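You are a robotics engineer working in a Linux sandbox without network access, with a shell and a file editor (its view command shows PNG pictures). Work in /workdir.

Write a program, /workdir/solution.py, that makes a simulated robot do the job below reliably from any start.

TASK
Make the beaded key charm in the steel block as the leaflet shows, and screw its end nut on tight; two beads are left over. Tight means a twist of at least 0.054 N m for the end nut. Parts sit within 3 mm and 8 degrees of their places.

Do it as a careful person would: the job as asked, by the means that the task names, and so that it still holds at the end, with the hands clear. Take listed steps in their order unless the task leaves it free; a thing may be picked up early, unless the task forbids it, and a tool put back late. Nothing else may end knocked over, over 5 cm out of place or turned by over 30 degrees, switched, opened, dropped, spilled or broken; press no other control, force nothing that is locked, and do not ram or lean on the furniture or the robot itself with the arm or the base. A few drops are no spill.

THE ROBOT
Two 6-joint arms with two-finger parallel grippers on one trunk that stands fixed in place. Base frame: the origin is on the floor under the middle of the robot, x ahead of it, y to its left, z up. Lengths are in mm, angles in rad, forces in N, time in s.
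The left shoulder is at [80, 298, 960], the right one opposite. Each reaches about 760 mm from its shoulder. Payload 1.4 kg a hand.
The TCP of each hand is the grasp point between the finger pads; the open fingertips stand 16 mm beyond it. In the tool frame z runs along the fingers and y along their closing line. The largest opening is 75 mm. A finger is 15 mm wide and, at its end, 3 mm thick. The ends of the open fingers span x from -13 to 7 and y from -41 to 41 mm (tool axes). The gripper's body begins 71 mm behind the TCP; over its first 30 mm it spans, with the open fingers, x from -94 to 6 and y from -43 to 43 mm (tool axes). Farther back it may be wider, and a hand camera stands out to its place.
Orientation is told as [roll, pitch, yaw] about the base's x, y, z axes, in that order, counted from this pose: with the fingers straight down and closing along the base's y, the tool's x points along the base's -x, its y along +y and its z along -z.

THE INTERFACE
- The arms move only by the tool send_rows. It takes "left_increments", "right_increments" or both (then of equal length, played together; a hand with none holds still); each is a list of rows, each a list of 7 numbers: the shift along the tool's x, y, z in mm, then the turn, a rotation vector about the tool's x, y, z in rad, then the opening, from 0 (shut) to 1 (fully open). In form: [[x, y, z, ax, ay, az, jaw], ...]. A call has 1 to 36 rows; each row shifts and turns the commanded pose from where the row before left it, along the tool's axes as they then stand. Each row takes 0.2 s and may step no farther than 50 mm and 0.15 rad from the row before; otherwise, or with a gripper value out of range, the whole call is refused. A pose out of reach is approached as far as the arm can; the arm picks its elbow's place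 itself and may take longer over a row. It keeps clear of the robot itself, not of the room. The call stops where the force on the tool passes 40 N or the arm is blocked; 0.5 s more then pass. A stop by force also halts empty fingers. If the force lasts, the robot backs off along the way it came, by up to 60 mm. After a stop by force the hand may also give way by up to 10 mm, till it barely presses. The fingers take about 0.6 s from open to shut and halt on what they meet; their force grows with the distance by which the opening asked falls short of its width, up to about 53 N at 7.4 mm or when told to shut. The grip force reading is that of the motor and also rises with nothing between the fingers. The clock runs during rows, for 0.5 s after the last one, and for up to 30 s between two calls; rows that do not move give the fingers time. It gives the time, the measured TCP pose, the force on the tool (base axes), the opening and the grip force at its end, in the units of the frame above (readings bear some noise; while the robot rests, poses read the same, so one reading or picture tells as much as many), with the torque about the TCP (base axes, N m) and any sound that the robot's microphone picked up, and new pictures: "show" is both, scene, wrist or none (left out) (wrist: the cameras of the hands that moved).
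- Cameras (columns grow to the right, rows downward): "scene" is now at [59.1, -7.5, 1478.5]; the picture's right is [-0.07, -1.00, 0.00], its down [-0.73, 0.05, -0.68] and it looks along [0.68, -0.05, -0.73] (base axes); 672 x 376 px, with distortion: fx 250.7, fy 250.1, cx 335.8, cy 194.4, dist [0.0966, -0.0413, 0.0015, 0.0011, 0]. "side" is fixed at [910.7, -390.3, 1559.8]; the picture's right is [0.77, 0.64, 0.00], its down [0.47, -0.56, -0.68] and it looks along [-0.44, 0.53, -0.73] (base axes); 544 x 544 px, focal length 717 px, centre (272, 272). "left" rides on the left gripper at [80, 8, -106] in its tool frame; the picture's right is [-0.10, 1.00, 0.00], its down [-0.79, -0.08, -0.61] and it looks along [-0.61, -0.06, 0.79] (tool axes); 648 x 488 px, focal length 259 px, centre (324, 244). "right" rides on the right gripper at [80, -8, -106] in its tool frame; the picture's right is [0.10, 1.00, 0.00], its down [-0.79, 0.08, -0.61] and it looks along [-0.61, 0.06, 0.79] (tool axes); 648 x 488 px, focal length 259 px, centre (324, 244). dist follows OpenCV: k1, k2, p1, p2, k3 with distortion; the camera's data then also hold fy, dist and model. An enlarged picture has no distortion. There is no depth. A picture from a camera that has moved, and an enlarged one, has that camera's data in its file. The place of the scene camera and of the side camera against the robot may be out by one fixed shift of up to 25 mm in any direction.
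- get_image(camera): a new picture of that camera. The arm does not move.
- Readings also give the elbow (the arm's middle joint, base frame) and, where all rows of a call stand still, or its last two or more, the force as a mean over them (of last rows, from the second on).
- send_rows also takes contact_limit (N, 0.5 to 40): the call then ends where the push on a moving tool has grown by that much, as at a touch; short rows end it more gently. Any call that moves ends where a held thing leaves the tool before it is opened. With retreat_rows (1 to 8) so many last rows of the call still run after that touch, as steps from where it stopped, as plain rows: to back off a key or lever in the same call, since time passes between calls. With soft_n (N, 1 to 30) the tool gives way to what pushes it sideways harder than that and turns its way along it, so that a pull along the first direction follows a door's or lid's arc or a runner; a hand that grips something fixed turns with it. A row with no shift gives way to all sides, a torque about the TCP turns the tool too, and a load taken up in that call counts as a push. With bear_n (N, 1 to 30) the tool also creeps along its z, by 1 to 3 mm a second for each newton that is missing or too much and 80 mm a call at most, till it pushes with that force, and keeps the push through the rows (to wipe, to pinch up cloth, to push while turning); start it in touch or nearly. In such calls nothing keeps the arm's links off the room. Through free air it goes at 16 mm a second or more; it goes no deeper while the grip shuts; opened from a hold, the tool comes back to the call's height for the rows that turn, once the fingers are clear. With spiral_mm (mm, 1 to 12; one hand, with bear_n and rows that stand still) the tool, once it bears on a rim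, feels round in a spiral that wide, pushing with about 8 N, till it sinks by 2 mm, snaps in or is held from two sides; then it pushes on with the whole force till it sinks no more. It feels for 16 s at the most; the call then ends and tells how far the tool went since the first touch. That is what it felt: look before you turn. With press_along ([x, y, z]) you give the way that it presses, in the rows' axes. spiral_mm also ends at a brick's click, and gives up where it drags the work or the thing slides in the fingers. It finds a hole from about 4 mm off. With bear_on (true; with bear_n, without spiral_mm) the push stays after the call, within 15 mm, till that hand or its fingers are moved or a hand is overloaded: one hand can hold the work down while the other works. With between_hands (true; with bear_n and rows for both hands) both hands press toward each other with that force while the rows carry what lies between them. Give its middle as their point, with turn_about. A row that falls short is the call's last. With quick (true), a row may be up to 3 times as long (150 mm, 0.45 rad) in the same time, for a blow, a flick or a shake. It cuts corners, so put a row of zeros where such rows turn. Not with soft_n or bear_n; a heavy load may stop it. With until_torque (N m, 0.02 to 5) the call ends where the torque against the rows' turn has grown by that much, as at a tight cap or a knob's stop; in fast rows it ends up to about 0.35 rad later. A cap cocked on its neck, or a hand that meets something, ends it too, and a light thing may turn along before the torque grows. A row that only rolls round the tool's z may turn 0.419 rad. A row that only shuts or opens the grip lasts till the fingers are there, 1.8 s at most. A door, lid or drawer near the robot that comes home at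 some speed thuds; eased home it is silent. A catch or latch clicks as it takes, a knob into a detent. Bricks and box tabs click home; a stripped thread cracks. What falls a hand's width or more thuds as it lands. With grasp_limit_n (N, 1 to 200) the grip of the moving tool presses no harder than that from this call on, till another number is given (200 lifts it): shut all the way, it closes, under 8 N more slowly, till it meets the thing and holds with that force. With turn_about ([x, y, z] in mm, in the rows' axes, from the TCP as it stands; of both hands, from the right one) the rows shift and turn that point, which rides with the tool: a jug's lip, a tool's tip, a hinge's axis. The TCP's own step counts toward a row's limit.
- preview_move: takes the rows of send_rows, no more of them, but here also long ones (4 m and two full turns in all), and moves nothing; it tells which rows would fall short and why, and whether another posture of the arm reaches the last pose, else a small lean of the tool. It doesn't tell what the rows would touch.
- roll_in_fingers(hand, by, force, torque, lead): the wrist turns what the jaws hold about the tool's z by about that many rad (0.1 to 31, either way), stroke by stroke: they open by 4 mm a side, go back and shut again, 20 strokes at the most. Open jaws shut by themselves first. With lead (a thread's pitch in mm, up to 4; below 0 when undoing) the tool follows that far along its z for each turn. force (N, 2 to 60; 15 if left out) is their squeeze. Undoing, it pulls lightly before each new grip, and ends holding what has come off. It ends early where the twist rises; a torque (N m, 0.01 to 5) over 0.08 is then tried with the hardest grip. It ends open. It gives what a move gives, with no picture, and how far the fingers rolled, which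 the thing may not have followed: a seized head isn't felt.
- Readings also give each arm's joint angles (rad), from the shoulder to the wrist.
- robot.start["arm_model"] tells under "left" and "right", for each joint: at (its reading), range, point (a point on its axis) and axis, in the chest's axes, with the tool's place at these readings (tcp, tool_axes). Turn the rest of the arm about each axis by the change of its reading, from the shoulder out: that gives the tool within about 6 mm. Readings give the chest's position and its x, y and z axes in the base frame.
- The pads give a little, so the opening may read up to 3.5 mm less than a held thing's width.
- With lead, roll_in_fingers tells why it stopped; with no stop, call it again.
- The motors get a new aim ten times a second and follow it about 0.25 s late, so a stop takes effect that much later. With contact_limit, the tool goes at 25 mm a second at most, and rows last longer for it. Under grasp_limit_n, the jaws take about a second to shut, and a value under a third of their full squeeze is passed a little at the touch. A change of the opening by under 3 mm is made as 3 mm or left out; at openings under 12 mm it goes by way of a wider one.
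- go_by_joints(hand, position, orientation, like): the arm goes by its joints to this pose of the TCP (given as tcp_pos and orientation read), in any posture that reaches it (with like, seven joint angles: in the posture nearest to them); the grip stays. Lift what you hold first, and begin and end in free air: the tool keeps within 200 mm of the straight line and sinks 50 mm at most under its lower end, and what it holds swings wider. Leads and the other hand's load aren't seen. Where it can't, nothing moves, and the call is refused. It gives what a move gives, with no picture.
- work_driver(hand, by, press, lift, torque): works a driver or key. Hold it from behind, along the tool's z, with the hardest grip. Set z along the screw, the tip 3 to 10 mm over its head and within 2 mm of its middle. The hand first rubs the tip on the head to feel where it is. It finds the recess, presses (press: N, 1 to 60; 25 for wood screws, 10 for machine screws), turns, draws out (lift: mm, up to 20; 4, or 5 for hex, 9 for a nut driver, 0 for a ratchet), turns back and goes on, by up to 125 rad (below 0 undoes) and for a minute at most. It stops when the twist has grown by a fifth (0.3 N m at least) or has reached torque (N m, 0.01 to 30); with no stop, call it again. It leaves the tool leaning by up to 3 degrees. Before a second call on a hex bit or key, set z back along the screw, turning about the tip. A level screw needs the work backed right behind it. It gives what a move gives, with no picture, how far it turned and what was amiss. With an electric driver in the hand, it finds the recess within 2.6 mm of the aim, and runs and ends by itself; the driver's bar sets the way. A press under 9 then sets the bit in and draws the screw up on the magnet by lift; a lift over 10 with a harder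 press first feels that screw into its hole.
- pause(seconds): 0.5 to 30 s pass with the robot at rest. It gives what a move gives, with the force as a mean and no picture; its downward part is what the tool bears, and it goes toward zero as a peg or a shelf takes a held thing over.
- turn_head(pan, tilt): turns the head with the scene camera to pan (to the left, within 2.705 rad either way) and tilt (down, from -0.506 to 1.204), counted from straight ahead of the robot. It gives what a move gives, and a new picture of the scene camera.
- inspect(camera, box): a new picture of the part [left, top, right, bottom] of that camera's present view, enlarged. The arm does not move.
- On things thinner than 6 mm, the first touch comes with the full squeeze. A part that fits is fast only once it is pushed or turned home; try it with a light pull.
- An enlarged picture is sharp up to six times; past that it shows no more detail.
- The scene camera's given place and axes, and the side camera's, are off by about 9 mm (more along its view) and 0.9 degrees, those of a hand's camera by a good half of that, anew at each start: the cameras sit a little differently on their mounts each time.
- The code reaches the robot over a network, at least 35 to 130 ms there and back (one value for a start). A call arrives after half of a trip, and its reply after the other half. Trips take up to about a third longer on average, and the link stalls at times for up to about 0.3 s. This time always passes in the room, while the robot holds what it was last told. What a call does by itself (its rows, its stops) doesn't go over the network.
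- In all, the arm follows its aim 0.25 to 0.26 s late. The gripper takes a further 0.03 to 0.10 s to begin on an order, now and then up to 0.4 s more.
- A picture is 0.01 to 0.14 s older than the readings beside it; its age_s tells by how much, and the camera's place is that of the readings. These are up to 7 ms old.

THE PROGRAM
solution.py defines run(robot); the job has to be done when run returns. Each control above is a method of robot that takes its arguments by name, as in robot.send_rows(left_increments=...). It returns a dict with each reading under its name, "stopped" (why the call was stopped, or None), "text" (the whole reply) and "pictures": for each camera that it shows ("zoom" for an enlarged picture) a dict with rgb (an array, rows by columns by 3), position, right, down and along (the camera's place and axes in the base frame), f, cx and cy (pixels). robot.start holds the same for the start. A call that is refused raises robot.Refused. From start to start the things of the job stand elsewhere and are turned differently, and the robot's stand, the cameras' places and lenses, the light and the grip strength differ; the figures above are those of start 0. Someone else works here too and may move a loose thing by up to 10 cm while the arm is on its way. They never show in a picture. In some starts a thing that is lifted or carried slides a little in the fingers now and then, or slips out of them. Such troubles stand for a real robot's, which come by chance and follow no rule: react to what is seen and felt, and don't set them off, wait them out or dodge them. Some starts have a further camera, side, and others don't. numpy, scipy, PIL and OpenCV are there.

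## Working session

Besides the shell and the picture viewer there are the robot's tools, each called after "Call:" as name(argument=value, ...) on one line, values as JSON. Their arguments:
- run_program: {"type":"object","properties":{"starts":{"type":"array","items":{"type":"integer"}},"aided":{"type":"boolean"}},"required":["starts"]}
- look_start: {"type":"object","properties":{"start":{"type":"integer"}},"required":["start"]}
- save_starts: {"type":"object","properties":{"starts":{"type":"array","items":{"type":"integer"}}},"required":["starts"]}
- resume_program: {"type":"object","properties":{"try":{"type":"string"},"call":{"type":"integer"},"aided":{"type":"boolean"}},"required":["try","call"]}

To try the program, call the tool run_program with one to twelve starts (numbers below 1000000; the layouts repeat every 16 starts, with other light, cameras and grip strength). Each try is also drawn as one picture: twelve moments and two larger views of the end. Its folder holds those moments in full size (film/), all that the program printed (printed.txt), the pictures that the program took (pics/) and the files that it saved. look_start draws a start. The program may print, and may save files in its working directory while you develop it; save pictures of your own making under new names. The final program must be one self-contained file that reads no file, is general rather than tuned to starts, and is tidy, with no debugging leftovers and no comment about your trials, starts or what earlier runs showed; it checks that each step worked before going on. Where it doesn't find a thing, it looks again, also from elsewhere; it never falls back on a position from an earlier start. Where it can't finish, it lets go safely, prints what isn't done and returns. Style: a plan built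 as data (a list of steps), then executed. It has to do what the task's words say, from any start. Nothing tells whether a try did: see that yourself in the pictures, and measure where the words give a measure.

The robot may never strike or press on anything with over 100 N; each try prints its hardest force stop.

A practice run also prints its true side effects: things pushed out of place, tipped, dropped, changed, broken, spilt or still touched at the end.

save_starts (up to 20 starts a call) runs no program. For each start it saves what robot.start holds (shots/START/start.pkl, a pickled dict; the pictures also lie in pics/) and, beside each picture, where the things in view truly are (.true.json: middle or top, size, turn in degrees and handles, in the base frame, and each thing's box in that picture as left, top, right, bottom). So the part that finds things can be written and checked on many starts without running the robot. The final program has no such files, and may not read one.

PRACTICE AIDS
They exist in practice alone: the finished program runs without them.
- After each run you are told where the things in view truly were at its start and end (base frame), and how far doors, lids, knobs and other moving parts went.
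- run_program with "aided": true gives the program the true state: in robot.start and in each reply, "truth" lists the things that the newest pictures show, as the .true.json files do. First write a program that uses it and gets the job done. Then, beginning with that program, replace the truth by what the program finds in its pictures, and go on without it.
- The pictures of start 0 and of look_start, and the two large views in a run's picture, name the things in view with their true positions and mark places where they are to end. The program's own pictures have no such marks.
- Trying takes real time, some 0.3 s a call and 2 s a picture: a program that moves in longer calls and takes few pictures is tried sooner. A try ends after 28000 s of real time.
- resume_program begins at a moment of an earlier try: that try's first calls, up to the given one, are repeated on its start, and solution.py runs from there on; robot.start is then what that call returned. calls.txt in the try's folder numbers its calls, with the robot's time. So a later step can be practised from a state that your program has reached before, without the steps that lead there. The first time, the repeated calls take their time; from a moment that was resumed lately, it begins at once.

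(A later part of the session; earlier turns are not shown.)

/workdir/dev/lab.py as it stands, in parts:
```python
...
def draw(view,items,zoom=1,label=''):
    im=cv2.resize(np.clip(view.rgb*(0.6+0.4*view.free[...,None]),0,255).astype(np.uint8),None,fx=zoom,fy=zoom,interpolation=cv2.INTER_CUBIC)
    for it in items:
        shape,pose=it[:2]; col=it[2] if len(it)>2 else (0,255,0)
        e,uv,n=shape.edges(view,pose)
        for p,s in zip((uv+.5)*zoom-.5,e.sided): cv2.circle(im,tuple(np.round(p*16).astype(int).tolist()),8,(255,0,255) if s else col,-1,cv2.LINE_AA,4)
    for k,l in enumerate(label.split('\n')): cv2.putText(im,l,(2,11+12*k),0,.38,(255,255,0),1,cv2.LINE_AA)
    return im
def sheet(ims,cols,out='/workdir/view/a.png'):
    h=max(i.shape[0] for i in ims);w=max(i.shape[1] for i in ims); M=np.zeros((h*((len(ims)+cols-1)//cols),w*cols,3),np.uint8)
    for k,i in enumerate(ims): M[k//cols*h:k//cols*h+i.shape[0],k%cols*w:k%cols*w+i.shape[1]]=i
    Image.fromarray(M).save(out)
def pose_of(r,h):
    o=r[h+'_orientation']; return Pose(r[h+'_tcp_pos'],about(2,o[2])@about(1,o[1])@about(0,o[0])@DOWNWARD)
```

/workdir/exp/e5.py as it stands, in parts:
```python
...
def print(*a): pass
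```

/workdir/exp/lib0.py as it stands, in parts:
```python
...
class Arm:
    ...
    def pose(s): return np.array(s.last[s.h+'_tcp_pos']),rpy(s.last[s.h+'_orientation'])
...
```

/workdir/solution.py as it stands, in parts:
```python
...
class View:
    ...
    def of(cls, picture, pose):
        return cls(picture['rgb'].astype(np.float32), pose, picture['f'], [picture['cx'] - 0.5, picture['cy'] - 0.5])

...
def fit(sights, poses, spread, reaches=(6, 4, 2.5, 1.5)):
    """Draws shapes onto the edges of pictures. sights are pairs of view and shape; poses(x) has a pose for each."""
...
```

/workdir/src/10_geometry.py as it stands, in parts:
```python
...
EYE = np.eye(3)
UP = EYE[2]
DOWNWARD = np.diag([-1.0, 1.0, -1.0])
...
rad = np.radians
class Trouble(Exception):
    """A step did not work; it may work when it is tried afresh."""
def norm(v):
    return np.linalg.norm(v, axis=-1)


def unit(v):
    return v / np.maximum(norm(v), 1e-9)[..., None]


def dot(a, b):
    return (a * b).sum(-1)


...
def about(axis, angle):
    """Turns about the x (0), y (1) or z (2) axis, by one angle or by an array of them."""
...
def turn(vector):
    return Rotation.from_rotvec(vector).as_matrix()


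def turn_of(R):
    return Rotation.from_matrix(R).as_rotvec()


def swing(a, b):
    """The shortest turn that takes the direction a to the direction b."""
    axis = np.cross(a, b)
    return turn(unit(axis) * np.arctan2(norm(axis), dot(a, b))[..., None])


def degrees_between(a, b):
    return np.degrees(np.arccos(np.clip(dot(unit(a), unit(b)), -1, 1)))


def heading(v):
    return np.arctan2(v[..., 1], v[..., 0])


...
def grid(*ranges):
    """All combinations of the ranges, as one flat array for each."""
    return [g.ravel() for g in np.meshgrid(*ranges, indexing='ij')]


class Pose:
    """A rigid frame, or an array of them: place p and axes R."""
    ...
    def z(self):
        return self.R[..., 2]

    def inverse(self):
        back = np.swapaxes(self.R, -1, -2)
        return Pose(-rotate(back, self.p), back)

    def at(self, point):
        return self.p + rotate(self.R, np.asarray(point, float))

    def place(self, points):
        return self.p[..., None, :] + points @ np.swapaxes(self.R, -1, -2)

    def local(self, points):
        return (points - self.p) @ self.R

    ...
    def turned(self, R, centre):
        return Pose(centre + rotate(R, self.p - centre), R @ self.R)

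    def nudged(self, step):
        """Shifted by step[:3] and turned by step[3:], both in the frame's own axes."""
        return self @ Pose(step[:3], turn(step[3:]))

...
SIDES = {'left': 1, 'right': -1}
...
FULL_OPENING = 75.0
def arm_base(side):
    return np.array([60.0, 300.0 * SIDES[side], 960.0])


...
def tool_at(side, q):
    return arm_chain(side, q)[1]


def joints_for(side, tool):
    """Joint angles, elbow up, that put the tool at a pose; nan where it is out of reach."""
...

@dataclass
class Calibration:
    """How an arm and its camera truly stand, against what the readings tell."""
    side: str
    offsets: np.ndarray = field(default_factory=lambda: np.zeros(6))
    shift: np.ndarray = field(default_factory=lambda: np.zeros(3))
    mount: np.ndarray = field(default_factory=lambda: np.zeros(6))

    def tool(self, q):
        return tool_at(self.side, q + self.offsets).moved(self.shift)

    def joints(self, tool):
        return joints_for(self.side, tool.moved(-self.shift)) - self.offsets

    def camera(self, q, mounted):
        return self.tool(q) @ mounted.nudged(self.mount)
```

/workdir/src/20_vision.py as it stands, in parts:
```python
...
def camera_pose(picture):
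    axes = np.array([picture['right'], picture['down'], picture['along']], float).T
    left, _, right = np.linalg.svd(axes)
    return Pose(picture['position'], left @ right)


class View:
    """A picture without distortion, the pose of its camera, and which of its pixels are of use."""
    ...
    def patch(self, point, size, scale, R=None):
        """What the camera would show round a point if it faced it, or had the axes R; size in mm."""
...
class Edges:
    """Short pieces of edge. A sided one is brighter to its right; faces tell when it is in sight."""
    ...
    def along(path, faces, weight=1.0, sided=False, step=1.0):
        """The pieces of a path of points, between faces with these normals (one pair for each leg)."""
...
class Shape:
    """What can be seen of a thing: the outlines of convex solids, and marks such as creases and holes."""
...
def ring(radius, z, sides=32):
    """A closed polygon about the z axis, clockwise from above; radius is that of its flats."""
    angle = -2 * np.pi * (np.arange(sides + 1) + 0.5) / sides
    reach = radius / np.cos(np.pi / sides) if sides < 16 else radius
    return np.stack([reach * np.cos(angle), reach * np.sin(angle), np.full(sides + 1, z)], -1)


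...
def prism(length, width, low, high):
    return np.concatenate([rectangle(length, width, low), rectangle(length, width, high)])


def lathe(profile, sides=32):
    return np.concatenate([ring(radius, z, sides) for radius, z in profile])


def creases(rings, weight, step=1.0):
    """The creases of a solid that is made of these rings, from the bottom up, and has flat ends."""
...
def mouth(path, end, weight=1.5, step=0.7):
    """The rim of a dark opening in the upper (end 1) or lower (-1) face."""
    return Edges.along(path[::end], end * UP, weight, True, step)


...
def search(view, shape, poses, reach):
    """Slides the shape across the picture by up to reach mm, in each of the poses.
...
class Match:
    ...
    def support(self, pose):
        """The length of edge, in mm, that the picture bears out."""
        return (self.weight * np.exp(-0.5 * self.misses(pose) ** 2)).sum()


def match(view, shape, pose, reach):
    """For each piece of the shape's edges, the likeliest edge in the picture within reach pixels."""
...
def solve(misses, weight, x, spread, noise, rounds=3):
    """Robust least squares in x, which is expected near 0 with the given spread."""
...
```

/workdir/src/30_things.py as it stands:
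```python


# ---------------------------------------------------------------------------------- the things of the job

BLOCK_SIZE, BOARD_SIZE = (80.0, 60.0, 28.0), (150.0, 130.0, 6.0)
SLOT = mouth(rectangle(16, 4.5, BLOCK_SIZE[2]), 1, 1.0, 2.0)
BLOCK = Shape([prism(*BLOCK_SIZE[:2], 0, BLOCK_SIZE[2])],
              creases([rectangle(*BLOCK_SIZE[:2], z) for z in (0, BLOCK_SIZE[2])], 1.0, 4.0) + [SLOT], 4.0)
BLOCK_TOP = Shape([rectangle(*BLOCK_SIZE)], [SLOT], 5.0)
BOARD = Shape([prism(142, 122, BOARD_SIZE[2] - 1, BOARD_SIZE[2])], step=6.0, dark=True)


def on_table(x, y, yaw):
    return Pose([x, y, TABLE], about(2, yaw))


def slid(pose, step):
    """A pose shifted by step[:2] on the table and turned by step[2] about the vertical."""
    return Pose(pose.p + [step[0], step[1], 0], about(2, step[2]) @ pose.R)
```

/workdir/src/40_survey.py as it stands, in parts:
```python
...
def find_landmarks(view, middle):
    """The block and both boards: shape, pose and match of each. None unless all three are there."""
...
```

View /workdir/view/a.png

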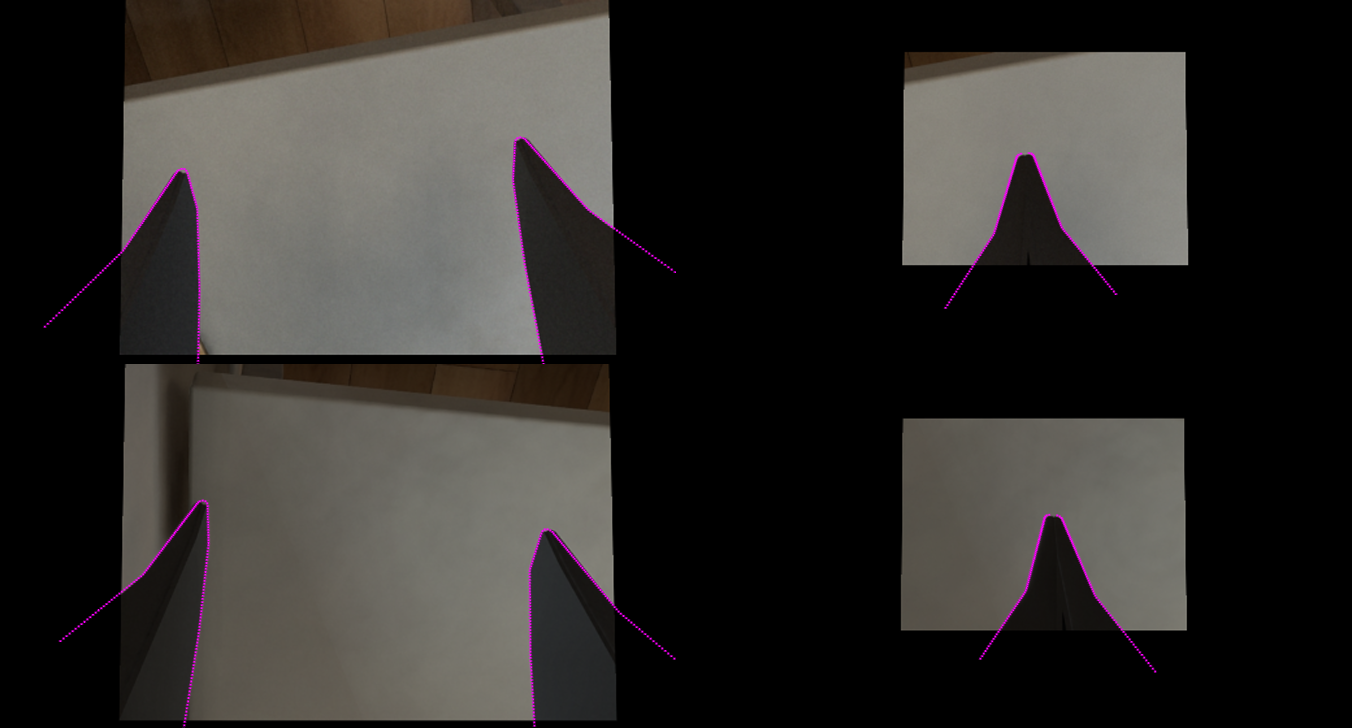

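```bash
cd /workdir && python3 - <<'E'
s=open('/workdir/src/10_geometry.py').read()
a=s.index('@dataclass\nclass Calibration')
s=s[:a]+'''@dataclass
class Calibration:
    """How an arm truly stands against what its readings tell, and where its camera (eye) sits on the tool."""
    side: str
    eye: Pose
    errors: np.ndarray = field(default_factory=lambda: np.zeros(15))
    SPREAD = np.r_[rad([1, 1, 1, 3, 3, 3]), 10, 10, 10, 1.5, 1.5, 1.5, rad([0.5, 0.5, 0.5])]

    def __post_init__(self):
        self.offsets, self.shift = self.errors[:6], self.errors[6:9]
        self.twist = Pose(self.errors[9:12], turn(self.errors[12:]))

    def tool(self, q):
        return tool_at(self.side, q + self.offsets).moved(self.shift) @ self.twist

    def joints(self, tool):
        return joints_for(self.side, (tool @ self.twist.inverse()).moved(-self.shift)) - self.offsets

    def camera(self, q):
        return self.tool(q) @ self.eye
'''
open('/workdir/src/10_geometry.py','w').write(s)
E
cat > src/50_calibration.py <<'E'


# ---------------------------------------------------------------------------------- measuring the robot

FINGER_OUTLINE = np.array([(-31.5, 0, -19), (-17.5, -0.3, 0), (-5.6, 0, 16), (6, 0, 16), (6, 1.9, 15.9), (8, 6.4, -14.4),
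                           (10, 14, -35)]) + [0, FULL_OPENING / 2, 0]
OPEN_FINGERS = Shape([], [Edges.along((FINGER_OUTLINE * [1, s, 1])[::s], unit(EYE[0] - UP), 1.0, True) for s in (1, -1)])
HEAD_SPREAD = np.array([15, 15, 22, 0.016, 0.016, 0.016])
LANDMARK_SPREAD = np.array([40, 40, 0.1])


def find_eye(pictures, given):
    """The camera's pose on the tool, from the open fingers, which stay dark in all of its pictures."""
    view = View.of({**pictures[0], 'rgb': np.max([p['rgb'] for p in pictures], 0)}, given)
    depths = Pose(np.arange(-16, 17, 4)[:, None] * unit(given.p))
    scores, poses = search(view.patch(np.zeros(3), (170, 100), 1.8), OPEN_FINGERS, depths, 16)
    start = poses[scores.argmax()]
    x, (found,) = fit([(view, OPEN_FINGERS)], lambda x: [start.nudged(x)], (4, 4, 4, 0.003, 0.001, 0.003), (4, 3, 2, 1.5))
    if found.support(start.nudged(x)) < 0.4 * found.length:
        raise Trouble('the fingers are not made out in the pictures')
    return start.nudged(x).inverse() @ given


def fit_landmarks(view, landmarks, start, reaches):
    """Matches all landmarks in one picture; start is the motion that takes them to where it shows them."""
    def poses(x):
        moved = start @ view.pose.nudged(x[:6]) @ view.pose.inverse()
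        return [moved @ slid(pose, x[6 + 3 * k:9 + 3 * k]) for k, (_, pose) in enumerate(landmarks)]

    spread = np.r_[10, 10, 10, 0.03, 0.03, 0.03, np.tile([1.0, 1.0, 0.005], len(landmarks))]
    x, matches = fit([(view, shape) for shape, _ in landmarks], poses, spread, reaches)
    return matches, np.array([m.support(pose) for m, pose in zip(matches, poses(x))])


def register(view, landmarks):
    """Matches the landmarks in a hand's picture whose pose is only roughly known."""
    block = landmarks[0][1]
    together = Shape([pose.place(shape.solids[0]) - block.p for shape, pose in landmarks], step=9.0, dark=True)
    pitch, yaw, roll, ahead = grid(rad([-7, 0, 7]), rad([-7, 0, 7]), rad(np.arange(-9, 10, 3)), (-25, 0, 25))
    cameras = view.pose @ Pose(ahead[:, None] * UP, turn(np.stack([pitch, yaw, roll], 1)))
    coarse = view.patch(view.pose.at([0, -150, 300]), (760, 300), 0.45, view.pose.R)
    scores, poses = search(coarse, together, cameras @ view.pose.inverse() @ Pose(block.p), 30)
    tries = [fit_landmarks(view, landmarks, poses[k] @ Pose(-block.p), (7, 5, 3, 2, 1.5)) for k in np.argsort(-scores)[:5]]
    return max(tries, key=lambda t: t[1].sum())


@dataclass
class Sighting:
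    """The landmarks as one picture shows them: from the head (side None), or from an arm at the joint angles q."""
    side: str
    q: np.ndarray
    given: Pose
    matches: list


def adjust(sightings, landmarks, arms):
    """The landmarks, the head camera's error and the arms' calibrations that agree best with all sightings."""
    sides = list(arms)
    sizes = np.cumsum([6, 3 * len(landmarks)] + [15] * len(sides))[:-1]

    def unpack(x):
        head, steps, *errors = np.split(x, sizes)
        placed = [(shape, slid(pose, step)) for (shape, pose), step in zip(landmarks, steps.reshape(-1, 3))]
        return placed, head, {side: Calibration(side, arms[side].eye, e) for side, e in zip(sides, errors)}

    def misses(x):
        placed, head, fitted = unpack(x)
        found = []
        for s in sightings:
            back = (fitted[s.side].camera(s.q) if s.side else s.given.nudged(head)).inverse()
            found.append(np.concatenate([m.misses(m.view.pose @ back @ pose) for m, (_, pose) in zip(s.matches, placed)]))
        return found

    weights = [np.concatenate([m.weight for m in s.matches]) / 80 for s in sightings]
    spread = np.concatenate([HEAD_SPREAD, np.tile(LANDMARK_SPREAD, len(landmarks))] + [Calibration.SPREAD] * len(sides))
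    x = np.zeros(len(spread))
    for noise in (20, 6, 2, 1, 0.7):
        x = solve(lambda x: np.concatenate(misses(x)), np.concatenate(weights), x, spread, noise, rounds=1)
    return *unpack(x), np.array([(w * (np.abs(m) < 1.5)).sum() for m, w in zip(misses(x), weights)])
E
cat >> dev/lab.py <<'E'
def hand_view(p,cal,q):
    v=View.of(p,cal.camera(q)); v.free[205:,120:550]=0; return v
def calibrate(D,verbose=False):
    t0=time.time(); hp=D['head']; given=camera_pose(hp[0]); v=View.of(hp[0],given)
    L=find_landmarks(v,np.array([500,20,740.])); S=[Sighting(None,None,given,[l[2] for l in L])]
    lm,head,_,_=adjust(S,[l[:2] for l in L],{})
    for p in hp[1:]: S.append(Sighting(None,None,given,fit_landmarks(View.of(p,given.nudged(head)),lm,Pose(np.zeros(3)),(5,3,2))[0]))
    lm,head,_,_=adjust(S,lm,{}); arms={}
    if verbose: print('head only',lm[0][1].p,head[:3],np.degrees(head[3:]))
    for h in SIDES:
        R=[(r,p) for hh,r,p in D['cal'] if hh==h]; arms[h]=Calibration(h,find_eye([p for r,p in R],pose_of(R[0][0],h).inverse()@camera_pose(R[0][1])))
    Q=[(h,joints_for(h,pose_of(r,h)),p) for h,r,p in D['cal']]
    R=[register(hand_view(p,arms[h],q),lm) for h,q,p in Q]
    lm,head,arms,g=adjust(S+[Sighting(h,q,None,m[0]) for (h,q,p),m in zip(Q,R)],lm,arms)
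    if verbose: print(' reg',np.array([m[1].sum()/80 for m in R]),'\n ba ',g[len(S):],'%.1f'%(time.time()-t0))
    R=[fit_landmarks(hand_view(p,arms[h],q),lm,Pose(np.zeros(3)),(4,2.5,1.5)) for h,q,p in Q]
    SS=S+[Sighting(h,q,None,m[0]) for (h,q,p),m in zip(Q,R)]
    lm,head,arms,g=adjust(SS,lm,arms)
    if verbose: print(' ba2',g[len(S):],g[:len(S)],'%.1f'%(time.time()-t0))
    return lm,head,arms,SS
E
cat > /tmp/t5.py <<'E'
exec(open('/workdir/dev/lab.py').read())
for f in sorted(glob.glob('/workdir/runs/02[01]_*/data.pkl')):
    D=pickle.load(open(f,'rb')); print(f); lm,head,arms,SS=calibrate(D,True)
    print(' lm',[(*np.round(p.p[:2],1).tolist(),round(float(np.degrees(heading(p.R[:,0]))),1)) for s,p in lm],head[:3],np.degrees(head[3:]))
    for h,c in arms.items(): print(' ',h,np.degrees(c.offsets),c.shift,c.errors[9:12],np.degrees(c.errors[12:]),c.eye.p)
    E=[]
    for s in SS:
        if s.side:
            cam=arms[s.side].camera(s.q); w=np.concatenate([m.weight for m in s.matches])
            x=solve(lambda x:np.concatenate([m.misses(m.view.pose@cam.nudged(x).inverse()@p) for m,(_,p) in zip(s.matches,lm)]),w/4,np.zeros(6),np.array([3,3,3,.01,.01,.01]),.4)
            E.append(cam.nudged(x).at(cam.local(lm[0][1].p))-lm[0][1].p)
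    print('  error at block rms',np.sqrt((np.array(E)**2).mean(0)),'max',norm(np.array(E)).max())
    pickle.dump((lm,head,{h:(c.eye,c.errors) for h,c in arms.items()}),open(f.replace('data','cal'),'wb'))
E
python3 /tmp/t5.py
```

```text
/workdir/runs/020_start3/data.pkl
head only [488.22 -29.16 740.  ] [-0.56 -3.22  7.61] [-1.48  0.26 -0.19]
 reg [ 9.47  7.82  4.66 11.6   9.44  7.47 10.84 12.99 10.39  8.58  9.52 10.69] 
 ba  [ 9.14  7.71  4.95 11.95  9.71  7.88 11.43 13.52 10.7   9.17  8.92 10.02] 5.1
 ba2 [ 9.08  7.79  5.   11.92  9.7  10.24 11.45 13.61 10.64  9.17  8.92  9.97] [14.91  3.14  6.61  3.07  3.53  5.95  3.23] 6.3
 lm [(469.2, -28.6, 90.2), (449.2, -209.6, 90.2), (448.2, 152.0, 90.2)] [-0.88  9.16 -4.57] [-1.74  0.24 -0.19]
  left [-0.45  0.44 -0.05 -0.41  1.35 -3.42] [6.71 1.51 4.24] [ 0.97 -0.48 -1.21] [ 0.38 -0.09  0.14] [  78.64    7.56 -108.8 ]
  right [ 0.9   0.21 -0.08 -2.83 -0.89 -1.89] [-2.53 -1.91  4.48] [ 0.67 -0.96 -2.41] [0.42 0.   0.13] [  85.99   -8.73 -106.42]
  error at block rms [0.49 0.68 0.88] max 2.254926296508706
/workdir/runs/021_start11/data.pkl
head only [574.57 106.37 740.  ] [ 1.09  0.32 -2.06] [ 0.34 -0.46  0.32]
 reg [12.16 10.57  7.28  6.25  9.77 10.56 12.63 13.05  9.33  9.33 10.79 11.63] 
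 ba  [12.61 11.09  5.2   4.45 10.25 10.63 12.94 13.24  9.85  9.74 11.19 11.88] 4.9
 ba2 [12.41 10.92  5.17  5.79 10.17 10.77 12.86 13.29  9.96  9.75 11.22 11.93] [13.81  2.91  6.42  3.09  5.03  6.94  3.96] 6.0
 lm [(561.6, 115.7, 89.2), (527.1, 300.6, 91.9), (539.3, -64.8, 89.3)] [ -0.64   7.55 -10.05] [ 0.18 -0.89 -0.38]
  left [-1.48  0.04 -1.   -1.57  2.34  2.98] [-7.81  6.07 -0.02] [ 1.86 -0.82 -2.48] [ 0.24  0.24 -0.01] [ 76.22   3.63 -99.31]
  right [-0.54  1.48  0.33  2.88  0.97 -2.94] [11.94 -6.54  8.64] [ 2.64  0.23 -1.84] [0.16 0.07 0.06] [  83.41   -7.56 -104.45]
  error at block rms [1.17 0.56 1.04] max 3.9346818881618337
/workdir/runs/021_start12/data.pkl
head only [519.47  83.93 740.  ] [ 0.63 -1.1   0.9 ] [-0.38 -0.3   0.22]
 reg [14.09 12.7  11.57 13.49  9.7   8.05  8.25 10.04 13.3  14.1  13.95  9.67] 
 ba  [14.43 12.95 12.11  9.62 10.02  8.29  8.65 10.36 13.24 14.44 14.43 10.13] 4.7
 ba2 [14.38 12.95 11.94  9.66 10.02  8.16  8.72 10.39 13.14 14.43 14.42 10.14] [14.41  2.74  5.91  3.05  2.78  5.34  3.65] 5.8
 lm [(509.4, 77.2, 90.3), (488.3, 257.3, 90.3), (490.1, -104.0, 90.4)] [ 8.56  5.23 -5.64] [-0.52 -0.37  0.11]
  left [ 0.55  0.79  1.54  2.44 -0.93 -1.51] [12.44  5.    8.31] [-0.06  1.18 -2.75] [ 0.2  -0.25 -0.06] [  76.82    3.92 -104.22]
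  right [ 0.47  0.79  0.31 -3.19  0.84 -0.08] [-9.74 -1.09  9.7 ] [ 0.76  0.31 -1.61] [ 0.2   0.16 -0.02] [  74.81   -8.88 -102.27]
  error at block rms [0.85 0.53 0.73] max 2.175732415087818
/workdir/runs/021_start5/data.pkl
head only [514.97  90.54 740.  ] [-0.08  0.17 14.9 ] [-1.1  -0.09  0.07]
 reg [12.74 10.94  9.13  8.12 11.48 11.28  8.02  9.96 13.32 14.06 14.75  9.04] 
 ba  [12.17  9.95  7.4   7.83 11.89  9.98  8.49 10.38 13.83 14.44 13.24  9.23] 4.4
 ba2 [13.42  9.93  7.33  8.07 11.89 12.43  8.47 10.48 13.85 14.49 13.31  9.33] [14.87  2.99  6.67  3.29  3.17  5.3   3.66] 5.4
 lm [(509.1, 78.6, 90.7), (486.4, 259.1, 90.7), (491.0, -103.2, 90.7)] [6.27 1.56 7.76] [-1.43  0.32  0.76]
  left [ 0.79  0.1   0.17  2.06  0.04 -3.35] [3.92 5.5  1.43] [ 2.09 -0.67 -2.97] [-0.11  0.53  0.15] [  87.34    6.61 -108.72]
  right [ 0.61  0.81  0.54 -2.23  0.61 -2.52] [-4.13 -2.54 10.3 ] [ 0.38  1.13 -2.25] [ 0.34 -0.14 -0.03] [  80.69  -10.07 -111.11]
  error at block rms [1.06 0.72 0.81] max 3.6304964780107674
/workdir/runs/021_start6/data.pkl
head only [519.24  -6.34 740.  ] [ 0.58 11.51 32.9 ] [ 0.72 -0.24  0.16]
 reg [14.32 13.05 10.37  9.47  9.94  9.67 12.04 11.97  9.65  9.23 14.84 10.04] 
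 ba  [15.21 13.38  8.83  9.17 10.24  9.91  9.77 12.06  9.78  8.37 13.58  7.68] 5.0
 ba2 [15.15 13.4   9.16  9.31 10.24  9.83 12.36 12.04  9.73  8.17 13.47  8.15] [15.05  2.18  6.9   3.34  5.19  6.46  3.18] 6.0
 lm [(521.3, 8.1, 89.4), (456.3, 188.1, 105.1), (514.1, -164.4, 91.1)] [-12.89   6.76  31.97] [ 0.5  -0.31  0.17]
  left [-0.67  0.49 -0.67 -3.47 -0.43  0.08] [-3.86 -0.87  2.95] [ 0.7   0.26 -2.  ] [-0.05 -0.09 -0.02] [  84.07    6.92 -108.12]
  right [ 0.28  0.3   0.04 -1.46 -1.91 -0.77] [ 2.79 -5.11  6.45] [ 2.25 -0.32 -1.78] [0.34 0.24 0.05] [  76.85   -5.71 -105.54]
  error at block rms [0.93 0.96 0.97] max 3.3741681053073913
```

```bash
cd /workdir && cat > /tmp/t6.py <<'E'
exec(open('/workdir/dev/lab.py').read())
from scipy.optimize import least_squares
# per-view measured camera pose + information matrix, then compare arm models
A=[]
for f in sorted(glob.glob('/workdir/runs/02[01]_*/data.pkl')):
    D=pickle.load(open(f,'rb')); lm,head,arms,SS=calibrate(D); R=[r for h,r,p in D['cal']]; P=[p for h,r,p in D['cal']]; out=[]
    for s,r,p in zip([s for s in SS if s.side],R,P):
        cam=arms[s.side].camera(s.q); w=np.concatenate([m.weight for m in s.matches])/16
        F=lambda x:np.concatenate([m.misses(m.view.pose@cam.nudged(x).inverse()@p) for m,(_,p) in zip(s.matches,lm)])
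        sp=np.array([30,30,30,.1,.1,.1]); x=solve(F,w,np.zeros(6),sp,.4,4); e=F(x)
        J=np.stack([(F(x+1e-5*sp[i]*np.eye(6)[i])-e)/1e-5/sp[i] for i in range(6)],1); H=J.T@((w/(.16+e*e))[:,None]*J)
        out.append((s.side,s.q,cam.nudged(x),np.linalg.cholesky(H).T,arms[s.side].eye,np.array(r[s.side+'_joint angles']),pose_of(r,s.side).inverse()@camera_pose(p),np.sqrt((w*np.minimum(e*e,1)).sum()/w.sum())))
    A.append(out)
pickle.dump([[(h,q,c.p,c.R,U,e.p,e.R,j,m.p,m.R,rms) for h,q,c,U,e,j,m,rms in o] for o in A],open('/tmp/cams.pkl','wb'))
print([np.round([t[-1] for t in o],2) for o in A][:2]); print(np.sqrt(np.diag(np.linalg.inv(A[0][0][3].T@A[0][0][3])))*[1,1,1,57,57,57])
for t in A[0][:3]: print(t[1],t[5])
E
python3 /tmp/t6.py; grep -n "def grav" -A12 tools/an2.py
```

```text
[array([0.42, 0.3 , 0.22, 0.3 , 0.4 , 0.34, 0.41, 0.31, 0.25, 0.4 , 0.32, 0.35]), array([0.41, 0.38, 0.25, 0.33, 0.32, 0.36, 0.37, 0.32, 0.36, 0.35, 0.31, 0.33])]
[0.7  0.79 0.73 0.16 0.11 0.08]
[-0.23 -0.17  0.74 -1.38 -0.08  0.15] [ 0.23 -0.17  0.    2.31  0.19  1.49  0.15]
[-0.11  0.4  -0.04 -0.55 -0.16  0.82] [0.11 0.4  0.   1.52 1.02 1.41 0.81]
[-0.75  0.84 -0.71 -0.48  0.48  1.29] [0.75 0.84 0.   0.86 1.09 2.05 1.29]
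10:def grav(h,q):
11-    O,A,c=frames(h,q); t=np.zeros(6)
12-    for j in range(1,6):
13-        for k in range(j-1,5): t[j]+=A[j]@np.cross((c[k]-O[j])/1000,[0,0,-9.81*MASS[k]])
14-    return t
15-def campred(h,e,x,mode):
16-    pic=e['pics'][0][1]; C,R=camof(pic); p=np.array(e['r'][h+'_tcp_pos']);Rt=rpy(e['r'][h+'_orientation'])
17-    # tool pose from camera data is finer
18-    q=ik(h,p,Rt); c=Rt.T@(C-p); Rc=Rt.T@R
19-    t=grav(h,q); dq=x[:6].copy()
20-    if mode>=1: dq=dq+x[12:18]*t
21-    if mode>=2: dq=dq+x[18:24]*np.clip((q-ik(h,e['p'],e['R']))/0.005,-1,1)
22-    if mode>=3: dq=dq+x[24:30]*q
```

```bash
cd /workdir && cat > /tmp/t7.py <<'E'
exec(open('/workdir/dev/lab.py').read())
from scipy.optimize import least_squares
A=pickle.load(open('/tmp/cams.pkl','rb')); G=[[t for t in o if t[0]==h] for o in A for h in SIDES]
MASS=[.8,1.2,.5,.4,.9]
def chain(h,q,E):
    p=np.tile(arm_base(h),(len(q),1)); R=np.tile(EYE,(len(q),1,1)); O=[];Ax=[];C=[]
    for i,(ax,t) in enumerate([(2,[20,0,0]),(1,[0,0,264]),(1,[245,0,60]),(1,[0,0,-74]),(0,[0,0,0]),(2,[-44,0,-166.3])]):
        p=p+R@E[i,:3]; R=R@turn(E[i,3:]); O.append(p);Ax.append(R[:,:,ax]); R=R@about(ax,q[:,i]); p=p+R@np.array(t,float); C.append((p+O[-1])/2)
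    T=np.stack([sum(dot(Ax[j],np.cross((C[k]-O[j])/1000,[0,0,-9.81*MASS[k-1]])) for k in range(max(j,1),6)) for j in range(6)],1)
    return Pose(p,R@DOWNWARD),T
pre=[]
for g in G:
    q=np.array([t[1] for t in g]); h=g[0][0]; dq=np.sign(np.diff(np.r_[joints_for(h,Pose([230,460*SIDES[h],1000],DOWNWARD))[None],q],axis=0))
    pre.append((h,q,Pose([t[2] for t in g],[t[3] for t in g]),np.array([t[4] for t in g]),Pose(g[0][5],g[0][6]),chain(h,q,np.zeros((6,6)))[1],dq))
SH={'comp':(6,.01),'bl':(6,.005),'sgn':(6,.005),'len':(18,3),'tw':(6,1),'gain':(6,.02)}
OWN={'gain':(6,.015),'tilt':(2,.008),'rot':(18,.004),'len':(18,1.),'comp':(6,.004)}
def trial(shared,own):
    ns=sum(SH[k][0] for k in shared); sp1=np.r_[Calibration.SPREAD,*[np.full(*OWN[k]) for k in own]]; sp=np.r_[np.zeros(0),*[np.full(*SH[k]) for k in shared],np.tile(sp1,len(pre))]
    def split(x,keys,T): 
        d={};i=0
        for k in keys: d[k]=x[i:i+T[k][0]]; i+=T[k][0]
        return d
    def one(s,y,P):
        h,q,cam,U,eye,T,dq=P; o=split(y[15:],own,OWN); E=np.zeros((6,6)); d=y[:6]+(s.get('comp',0)+o.get('comp',0))*T+s.get('bl',0)*dq+s.get('sgn',0)*np.tanh(T*20)+(o.get('gain',0)+s.get('gain',0))*(q-q.mean(0))
        E[:,:3]+=(s.get('len',np.zeros(18))+o.get('len',0)).reshape(6,3); E[:,3:]+=o.get('rot',np.zeros(18)).reshape(6,3); E[0,3:5]+=o.get('tilt',0)
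        tw=y[9:15]+s.get('tw',0)*np.array([3,3,3,.02,.02,.02])
        c=chain(h,q+d,E)[0].moved(y[6:9]).nudged(tw)@eye; e=cam.inverse()@c
        e=np.concatenate([e.p,turn_of(e.R)],1); return np.einsum('kij,kj->ki',U,e).ravel()
    n=len(sp1); x=np.zeros(len(sp))
    for it in range(3):
        J=np.zeros((36*len(pre),len(sp))); r=[]
        for k,P in enumerate(pre):
            idx=np.r_[np.arange(ns),ns+k*n+np.arange(n)].astype(int); F=lambda z:one(split(z[:ns],shared,SH),z[ns:],P); e=F(x[idx]); r.append(e)
            for j,i in enumerate(idx): z=x[idx].copy(); z[j]+=1e-4*sp[i]; J[36*k:36*k+36,i]=(F(z)-e)/1e-4
        r=np.concatenate(r)/2;J/=2; H=J.T@J+np.eye(len(sp)); x=x-sp*np.linalg.solve(H,J.T@r+x/sp)
    print(shared,own,'chi %.0f prior %.0f -2logZ %.0f'%(r@r,(x/sp)@(x/sp),r@r+(x/sp)@(x/sp)+np.linalg.slogdet(H)[1]),{k:(v*(1000 if SH[k][1]<.1 else 1)).round(1).tolist() for k,v in split(x[:ns],shared,SH).items()})
for s,o in [([],[]),(['comp'],[]),(['bl'],[]),(['sgn'],[]),(['len'],[]),(['tw'],[]),(['gain'],[])]+[([],[k]) for k in OWN]: trial(s,o)
E
python3 /tmp/t7.py
```

```text
[] [] chi 1558 prior 141 -2logZ 2593 {}
['comp'] [] chi 1458 prior 104 -2logZ 2484 {'comp': [0.0, 0.6, 1.9, 2.2, 7.2, 0.5]}
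['bl'] [] chi 1276 prior 136 -2logZ 2351 {'bl': [-1.5, -0.0, 0.3, -0.0, -1.1, -0.5]}
['sgn'] [] chi 1448 prior 115 -2logZ 2477 {'sgn': [0.0, 5.6, 1.7, 1.8, 2.2, -0.1]}
['len'] [] chi 1273 prior 72 -2logZ 2284 {'len': [1.1, -0.0, 1.8, 1.4, 0.0, 1.8, 3.8, 0.0, 1.8, 0.0, 0.0, -1.7, -2.6, 0.0, -1.9, -2.6, 0.5, 5.4]}
['tw'] [] chi 1552 prior 73 -2logZ 2539 {'tw': [0.5, 0.2, -1.3, 0.2, -0.1, 0.7]}
['gain'] [] chi 1218 prior 87 -2logZ 2243 {'gain': [8.2, 20.4, 5.4, -6.4, -5.5, 1.5]}
[] ['gain'] chi 875 prior 126 -2logZ 2140 {}
[] ['tilt'] chi 837 prior 182 -2logZ 1965 {}
[] ['rot'] chi 312 prior 272 -2logZ 1640 {}
[] ['len'] chi 925 prior 233 -2logZ 2129 {}
[] ['comp'] chi 1189 prior 206 -2logZ 2398 {}
```

```bash
cd /workdir && sed -i '/^for s,o in/d' /tmp/t7.py && cat >> /tmp/t7.py <<'E'
for sg in (.007,.012):
    OWN['rot']=(18,sg); trial([],['rot'])
OWN['rot']=(18,.007)
for s,o in [(['comp'],['rot']),(['bl'],['rot']),(['len'],['rot']),(['gain'],['rot']),([],['rot','len']),([],['rot','gain']),([],['rot','comp'])]: trial(s,o)
for i in range(6):
    v=np.full((6,3),.007); v[i]=1e-5; OWN['rot']=(18,v.ravel()); print(i,end=' '); trial([],['rot'])
E
python3 /tmp/t7.py
```

```text
[] ['rot'] chi 236 prior 199 -2logZ 1575 {}
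[] ['rot'] chi 206 prior 149 -2logZ 1592 {}
['comp'] ['rot'] chi 189 prior 153 -2logZ 1506 {'comp': [0.0, 0.4, 1.4, 4.1, 9.0, -2.6]}
['bl'] ['rot'] chi 187 prior 195 -2logZ 1558 {'bl': [-1.1, 0.2, 0.1, -0.1, -1.3, 0.6]}
['len'] ['rot'] chi 182 prior 140 -2logZ 1497 {'len': [-0.3, 0.2, -0.1, 0.1, -0.4, -0.1, 3.6, -0.4, 0.8, 0.5, -0.3, -0.8, -1.8, -0.3, 0.6, -1.6, 1.2, 4.2]}
['gain'] ['rot'] chi 187 prior 136 -2logZ 1501 {'gain': [5.3, 10.4, 1.2, -8.1, -3.2, -0.5]}
[] ['rot', 'len'] chi 142 prior 192 -2logZ 1513 {}
[] ['rot', 'gain'] chi 114 prior 131 -2logZ 1576 {}
[] ['rot', 'comp'] chi 148 prior 163 -2logZ 1538 {}
0 [] ['rot'] chi 607 prior 198 -2logZ 1903 {}
1 [] ['rot'] chi 282 prior 194 -2logZ 1602 {}
2 [] ['rot'] chi 295 prior 199 -2logZ 1584 {}
3 [] ['rot'] chi 345 prior 193 -2logZ 1633 {}
4 [] ['rot'] chi 292 prior 197 -2logZ 1609 {}
5 [] ['rot'] chi 275 prior 213 -2logZ 1606 {}
```

```bash
cd /workdir && python3 - <<'E'
s=open('/workdir/src/10_geometry.py').read()
a=s.index('@dataclass\nclass Calibration')
s=s[:a]+'''@dataclass
class Calibration:
    """How an arm truly stands against what its readings tell, and where its camera (eye) sits on the tool."""
    side: str
    eye: Pose
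    errors: np.ndarray = field(default_factory=lambda: np.zeros(17))
    SPREAD = np.r_[rad([1, 1, 1, 3, 3, 3]), 10, 10, 10, rad([0.6, 0.6]), 2.5, 2.5, 2.5, rad([0.5, 0.5, 0.5])]

    def __post_init__(self):
        self.offsets, shift, tilt, slip, twist = np.split(self.errors, [6, 9, 11, 14])
        self.base = Pose(shift).turned(turn([*tilt, 0]), arm_base(self.side))
        self.twist = Pose(slip, turn(twist))

    def tool(self, q):
        return self.base @ tool_at(self.side, q + self.offsets) @ self.twist

    def joints(self, tool):
        return joints_for(self.side, self.base.inverse() @ tool @ self.twist.inverse()) - self.offsets

    def camera(self, q):
        return self.tool(q) @ self.eye
'''
open('/workdir/src/10_geometry.py','w').write(s)
s=open('/workdir/src/50_calibration.py').read()
s=s.replace("[15] * len(sides)","[len(Calibration.SPREAD)] * len(sides)").replace("/ 80 for s in sightings]","/ 50 for s in sightings]").replace("(20, 6, 2, 1, 0.7)","(20, 6, 2, 1, 1)")
open('/workdir/src/50_calibration.py','w').write(s)
E
sed -i "s/calibrate(D,True)/calibrate(D)/; s/c.shift,c.errors\[9:12\],np.degrees(c.errors\[12:\]),c.eye.p/c.errors[6:9],np.degrees(c.errors[9:11]),c.errors[11:14]/; /print(' lm'/d" /tmp/t5.py; python3 /tmp/t5.py | grep -v runs
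cat > /tmp/t8.py <<'E'
exec(open('/workdir/dev/lab.py').read())
from scipy.optimize import minimize
OFF={'left':(np.radians([-1.09,-.38,-.1,4.61,2.89,-4.26]),np.array([16,-3.3,-3.]),[8.08,-2.77,-6.19]),'right':(np.radians([-.39,.19,.05,3.64,.18,1.22]),np.array([12,.3,-2.3]),[3,-8,-5])}
S=[]
for k,c in ((0,None),(3,'020_start3'),(6,'021_start6')):
    L=pickle.load(open(f'/workdir/runs/005_start{k}/log.pkl','rb'))
    for e in L:
        if 'truth' not in e: continue
        h=e['h']; q=joints_for(h,pose_of(e['r'],h)); p=e['pics'][-1][1]; t=e['truth']; P=np.array(t['centre'])
        if c:
            lm,_,cal=pickle.load(open(f'/workdir/runs/{c}/cal.pkl','rb')); cam=Calibration(h,*cal[h]).camera(q)
            B=on_table(*{3:(462,-32),6:(512,18)}[k],np.pi/2); cam=B@lm[0][1].inverse()@cam
        else:
            m=pose_of(e['r'],h).inverse()@camera_pose(p); cam=tool_at(h,q+OFF[h][0]).moved(OFF[h][1])@m.moved(OFF[h][2])
        S.append((k,t,p,cam.p,cam.R))
pickle.dump(S,open('/workdir/dev/close005.pkl','wb'))
ims=[draw(View.of(p,Pose(cp,cR)).patch(np.array(t['centre']),36,5),[],1,f"{k} {t['name'][:12]} {t['tilt']}") for k,t,p,cp,cR in S if 'charm' not in t['name'] and 'block' not in t['name']]
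sheet(ims,8)
E
python3 /tmp/t8.py
```

```text
  left [-0.35  0.29  0.05 -0.42  1.35 -3.33] [ 6.3  -0.38  0.21] [ 0.29 -0.62] [ 1.14  0.07 -1.75]
  right [ 0.76  0.25 -0.15 -2.74 -0.86 -1.91] [-2.51 -0.02  1.95] [-0.3  -0.45] [ 0.73 -1.61 -2.75]
  error at block rms [0.55 0.61 0.71] max 2.2674349594565055
  left [-1.43  0.26 -1.23 -1.35  2.34  3.05] [-8.18  4.07 -6.57] [ 0.09 -0.72] [ 1.43 -0.96 -3.84]
  right [-0.56  1.    0.45  3.02  1.   -3.07] [11.89 -4.31  4.62] [-0.57 -0.52] [ 3.01 -0.96 -1.79]
  error at block rms [1.01 0.5  0.84] max 3.7300195244281675
  left [ 0.41  1.26  1.05  2.9  -0.85 -1.2 ] [12.02  4.11  1.35] [ 0.23 -0.96] [-1.45  2.46 -3.5 ]
  right [ 0.54  0.52  0.4  -3.18  0.85 -0.19] [-9.7  -0.19  7.01] [-0.4  -0.47] [ 1.01 -0.1  -1.15]
  error at block rms [0.82 0.52 0.86] max 2.4633855564266818
  left [ 1.01  0.17 -0.21  2.42 -0.02 -3.49] [ 3.48  2.69 -4.28] [ 0.59 -0.72] [ 1.65 -0.63 -3.23]
  right [ 0.54  0.41  0.58 -2.12  0.62 -2.58] [-4.25 -0.22  7.42] [-0.52 -0.43] [ 1.11  0.51 -1.79]
  error at block rms [1.04 0.62 0.64] max 3.4078241515481116
  left [-0.62  0.5  -0.7  -3.41 -0.47  0.12] [-3.46 -1.89  0.92] [ 0.41 -0.46] [ 0.85  0.93 -2.25]
  right [ 0.32  0.72 -0.08 -1.46 -1.95 -0.79] [ 1.96 -4.7  -0.07] [ 0.2  -0.96] [ 1.68 -0.56 -2.27]
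  error at block rms [0.83 0.97 0.72] max 3.0456113931531017
```

View /workdir/view/a.png

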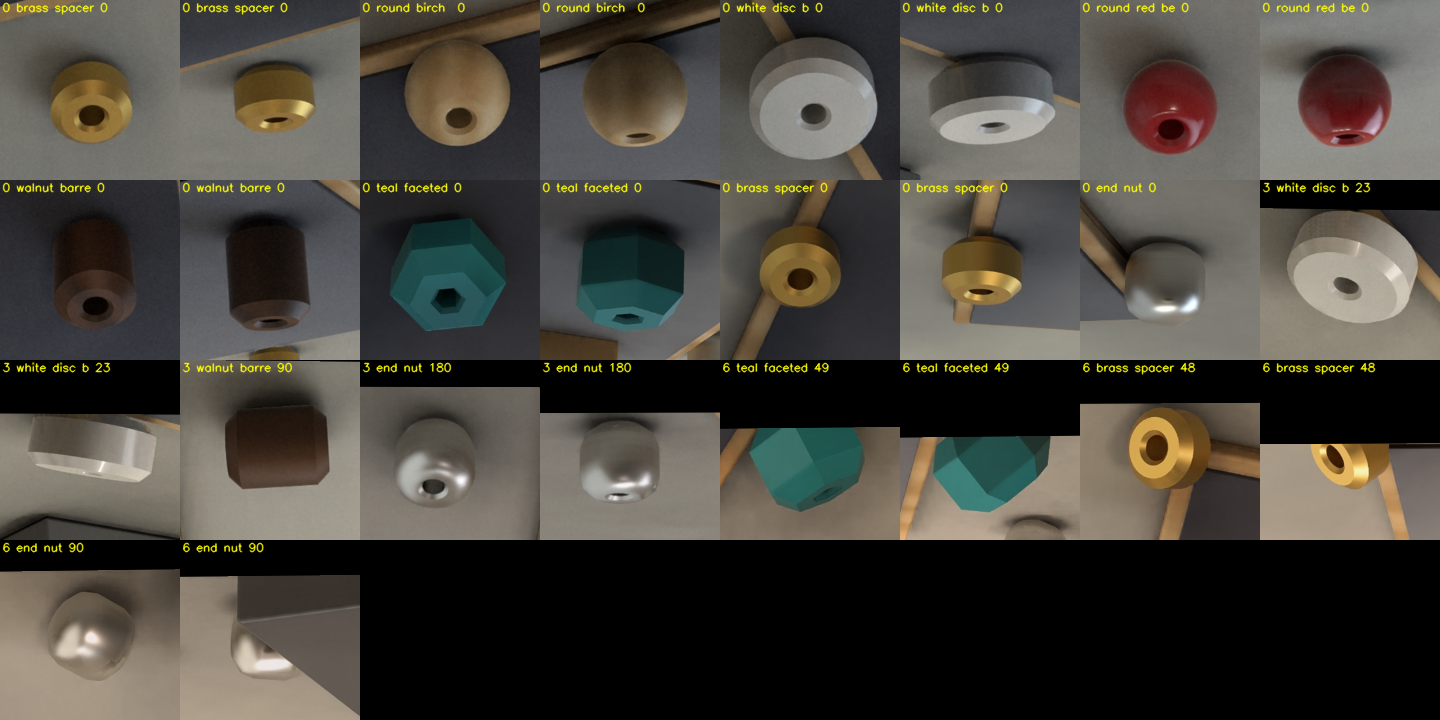

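```bash
cd /workdir && cat > /tmp/t9.py <<'E'
exec(open('/workdir/dev/lab.py').read())
TR={'3':[(462,-32),(442,148),(442,-212)],'5':[(512,68),(492,248),(492,-112)],'12':[(512,68),(492,248),(492,-112)],'6':[(512,18),(445,197),(507,-154)],'11':[(562,118),(525,302),(542,-62)]}
for d,lo,hi in ((0,5,6),(-.8,5,6),(-.8,4.5,6),(0,6,6),(-.8,5.6,6)):
    BOARD=Shape([prism(142+d,122+d,lo,hi)],step=6.0,dark=True); o=[];G=0
    for f in sorted(glob.glob('/workdir/runs/02[01]_*/data.pkl')):
        D=pickle.load(open(f,'rb')); lm,head,arms,SS=calibrate(D); t=np.array(TR[f.split('start')[1].split('/')[0]])
        G+=adjust(SS,lm,arms)[3].sum()
        o.append(np.r_[norm(lm[1][1].p-lm[2][1].p)-norm(t[1]-t[2]),np.mean([np.r_[c.errors[6:9],np.degrees(c.errors[9:11])*[SIDES[h],1],c.errors[11:14],np.degrees(c.errors[1:4])] for h,c in arms.items()],0)])
    print(d,lo,hi,np.mean(o,0),round(G))
E
python3 /tmp/t9.py
```

```text
0 5 6 [ 1.19  0.75 -0.08  1.26  0.32 -0.63  1.12 -0.09 -2.43  0.54  0.02 -0.63] 1384
-0.8 5 6 [-0.29  0.36 -0.07  0.4   0.23 -0.67  0.77  0.01 -1.84  0.67 -0.15 -0.45] 1368
-0.8 4.5 6 [ 0.07  0.58 -0.02 -0.07  0.25 -0.73  0.87 -0.01 -1.94  0.62 -0.1  -0.5 ] 1367
0 6 6 [ 0.51  0.32 -0.19  2.29  0.27 -0.52  0.91 -0.06 -2.25  0.65 -0.09 -0.54] 1381
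-0.8 5.6 6 [-0.75  0.1  -0.15  1.02  0.2  -0.61  0.65  0.04 -1.71  0.74 -0.22 -0.38] 1366
```

```bash
cd /workdir && cat >> src/30_things.py <<'E'


def hole(end, height, sides=32):
    return mouth(ring(2.55, end * (height / 2 - 0.6), sides), end)


def chamfered(radius, height, flat, band, sides=32):
    """A bead with a straight band round its middle and a chamfer from there to each flat end."""
    rings = [ring(r, z, sides) for r, z in ((flat, -height / 2), (radius, -band / 2), (radius, band / 2), (flat, height / 2))]
    return Shape([np.concatenate(rings)], creases(rings, 0.6) + [hole(end, height, sides) for end in (1, -1)])


def ball(radius, height):
    angles = np.linspace(-1, 1, 11) * np.arcsin(height / 2 / radius)
    return Shape([lathe(radius * np.stack([np.cos(angles), np.sin(angles)], 1))], [hole(end, height) for end in (1, -1)])
E
cat > /tmp/t10.py <<'E'
exec(open('/workdir/dev/lab.py').read())
from scipy.optimize import minimize
S=pickle.load(open('/workdir/dev/close005.pkl','rb'))
def nut(a): return Shape([lathe([(a[1],-7.5),(a[2],-6.2),(a[0],-a[3]),(a[0],a[4]),(a[5],5.3),(a[6],6.8),(a[7],7.5)])],[mouth(ring(2.2,-6.9),-1)])
M={'brass':(lambda a:chamfered(a[0],a[3],a[1],a[2]),[7.5,5.7,6.4,10]),'white':(lambda a:chamfered(a[0],a[3],a[1],a[2]),[12,10,7,11]),'walnut':(lambda a:chamfered(a[0],a[3],a[1],a[2]),[7.5,5.3,15,20]),
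'teal':(lambda a:chamfered(a[0],a[3],a[1],a[2],6),[10,6,9,17]),'birch':(lambda a:ball(*a),[10,18]),'red':(lambda a:ball(*a),[9,16]),'nut':(nut,[7.5,4.5,6.3,3.5,3,6.8,5,2.5])}
def axes(sides):
    out=[]
    for t in np.arange(0,181,12):
        for a in np.arange(0,360,360/max(1,int(30*np.sin(rad(t))))): out.append([np.sin(rad(t))*np.cos(rad(a)),np.sin(rad(t))*np.sin(rad(a)),np.cos(rad(t))+1e-6])
    R=swing(UP,unit(np.array(out)+1e-6)); return (R[:,None]@about(2,rad(np.arange(0,60,12) if sides==6 else [0]))).reshape(-1,3,3)
ims=[]
for name,(mk,a) in M.items():
    a=np.array(a,float); V=[];P=[];T=[]
    for k,t,p,cp,cR in S:
        if name not in t['name']: continue
        c=np.array(t['centre']); v=View.of(p,Pose(cp,cR)).patch(c,40,6)
        if v.free.mean()<.75 or (name=='nut' and t['tilt']==90): continue
        R=axes(6 if name=='teal' else 0); R=R[np.abs(np.degrees(np.arccos(R[:,2,2]))-t['tilt'])<13]
        sc,ps=search(v.patch(c,40,3),mk(a),Pose(c,R),5); V.append(v);P.append(ps[sc.argmax()]);T.append(t)
    for it in range(4):
        for i,v in enumerate(V):
            P0=P[i]; c=np.array(T[i]['centre']); ray=unit(P0.p-v.pose.p); P0=P0.moved(ray*dot(c-P0.p,ray)); A=swing(UP,ray)
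            g=lambda x:[Pose(P0.p+A@x[:3],turn(x[3:])@P0.R)]
            x,m=fit([(v,mk(a))],g,[2,2,.3,.1,.1,.1]); P[i]=g(x)[0]
        for j in range(len(a)):
            ds=np.arange(-.6,.61,.1); sc=[sum(match(v,s,p,2).support(p) for v,p in zip(V,P)) for s in [mk(a+d*np.eye(len(a))[j]) for d in ds]]; a[j]+=ds[np.argmax(cv2.GaussianBlur(np.array(sc)[None],(3,1),0))]
    print(name,a,[ (t['tilt'],round(float(degrees_between(p.z,UP))),round(float(match(v,mk(a),p,2).support(p)/match(v,mk(a),p,2).length),2)) for v,p,t in zip(V,P,T)])
    ims+=[draw(v,[(mk(a),p)]) for v,p in zip(V,P)][:3]
sheet(ims,6)
E
python3 /tmp/t10.py
```

```text
brass [ 8.   6.   6.1 10. ] [(0, 1, 0.61), (0, 1, 0.63), (0, 0, 0.62), (0, 1, 0.64)]
white [12.4 10.3  7.2 11.2] [(0, 3, 0.55), (0, 1, 0.62), (23, 22, 0.59)]
walnut [ 7.5  5.4 15.1 20.1] [(0, 1, 0.41), (0, 1, 0.45), (90, 89, 0.56)]
teal [10.   6.5  9.1 17.1] [(0, 0, 0.69), (0, 1, 0.6)]
birch [10. 18.] [(0, 7, 0.48), (0, 1, 0.35)]
red [ 9.5 16.2] [(0, 2, 0.72), (0, 3, 0.61)]
nut [7.6 4.5 7.1 4.4 3.1 6.9 5.4 0.7] [(0, 18, 0.31), (0, 12, 0.37), (0, 10, 0.32), (180, 179, 0.5)]
```

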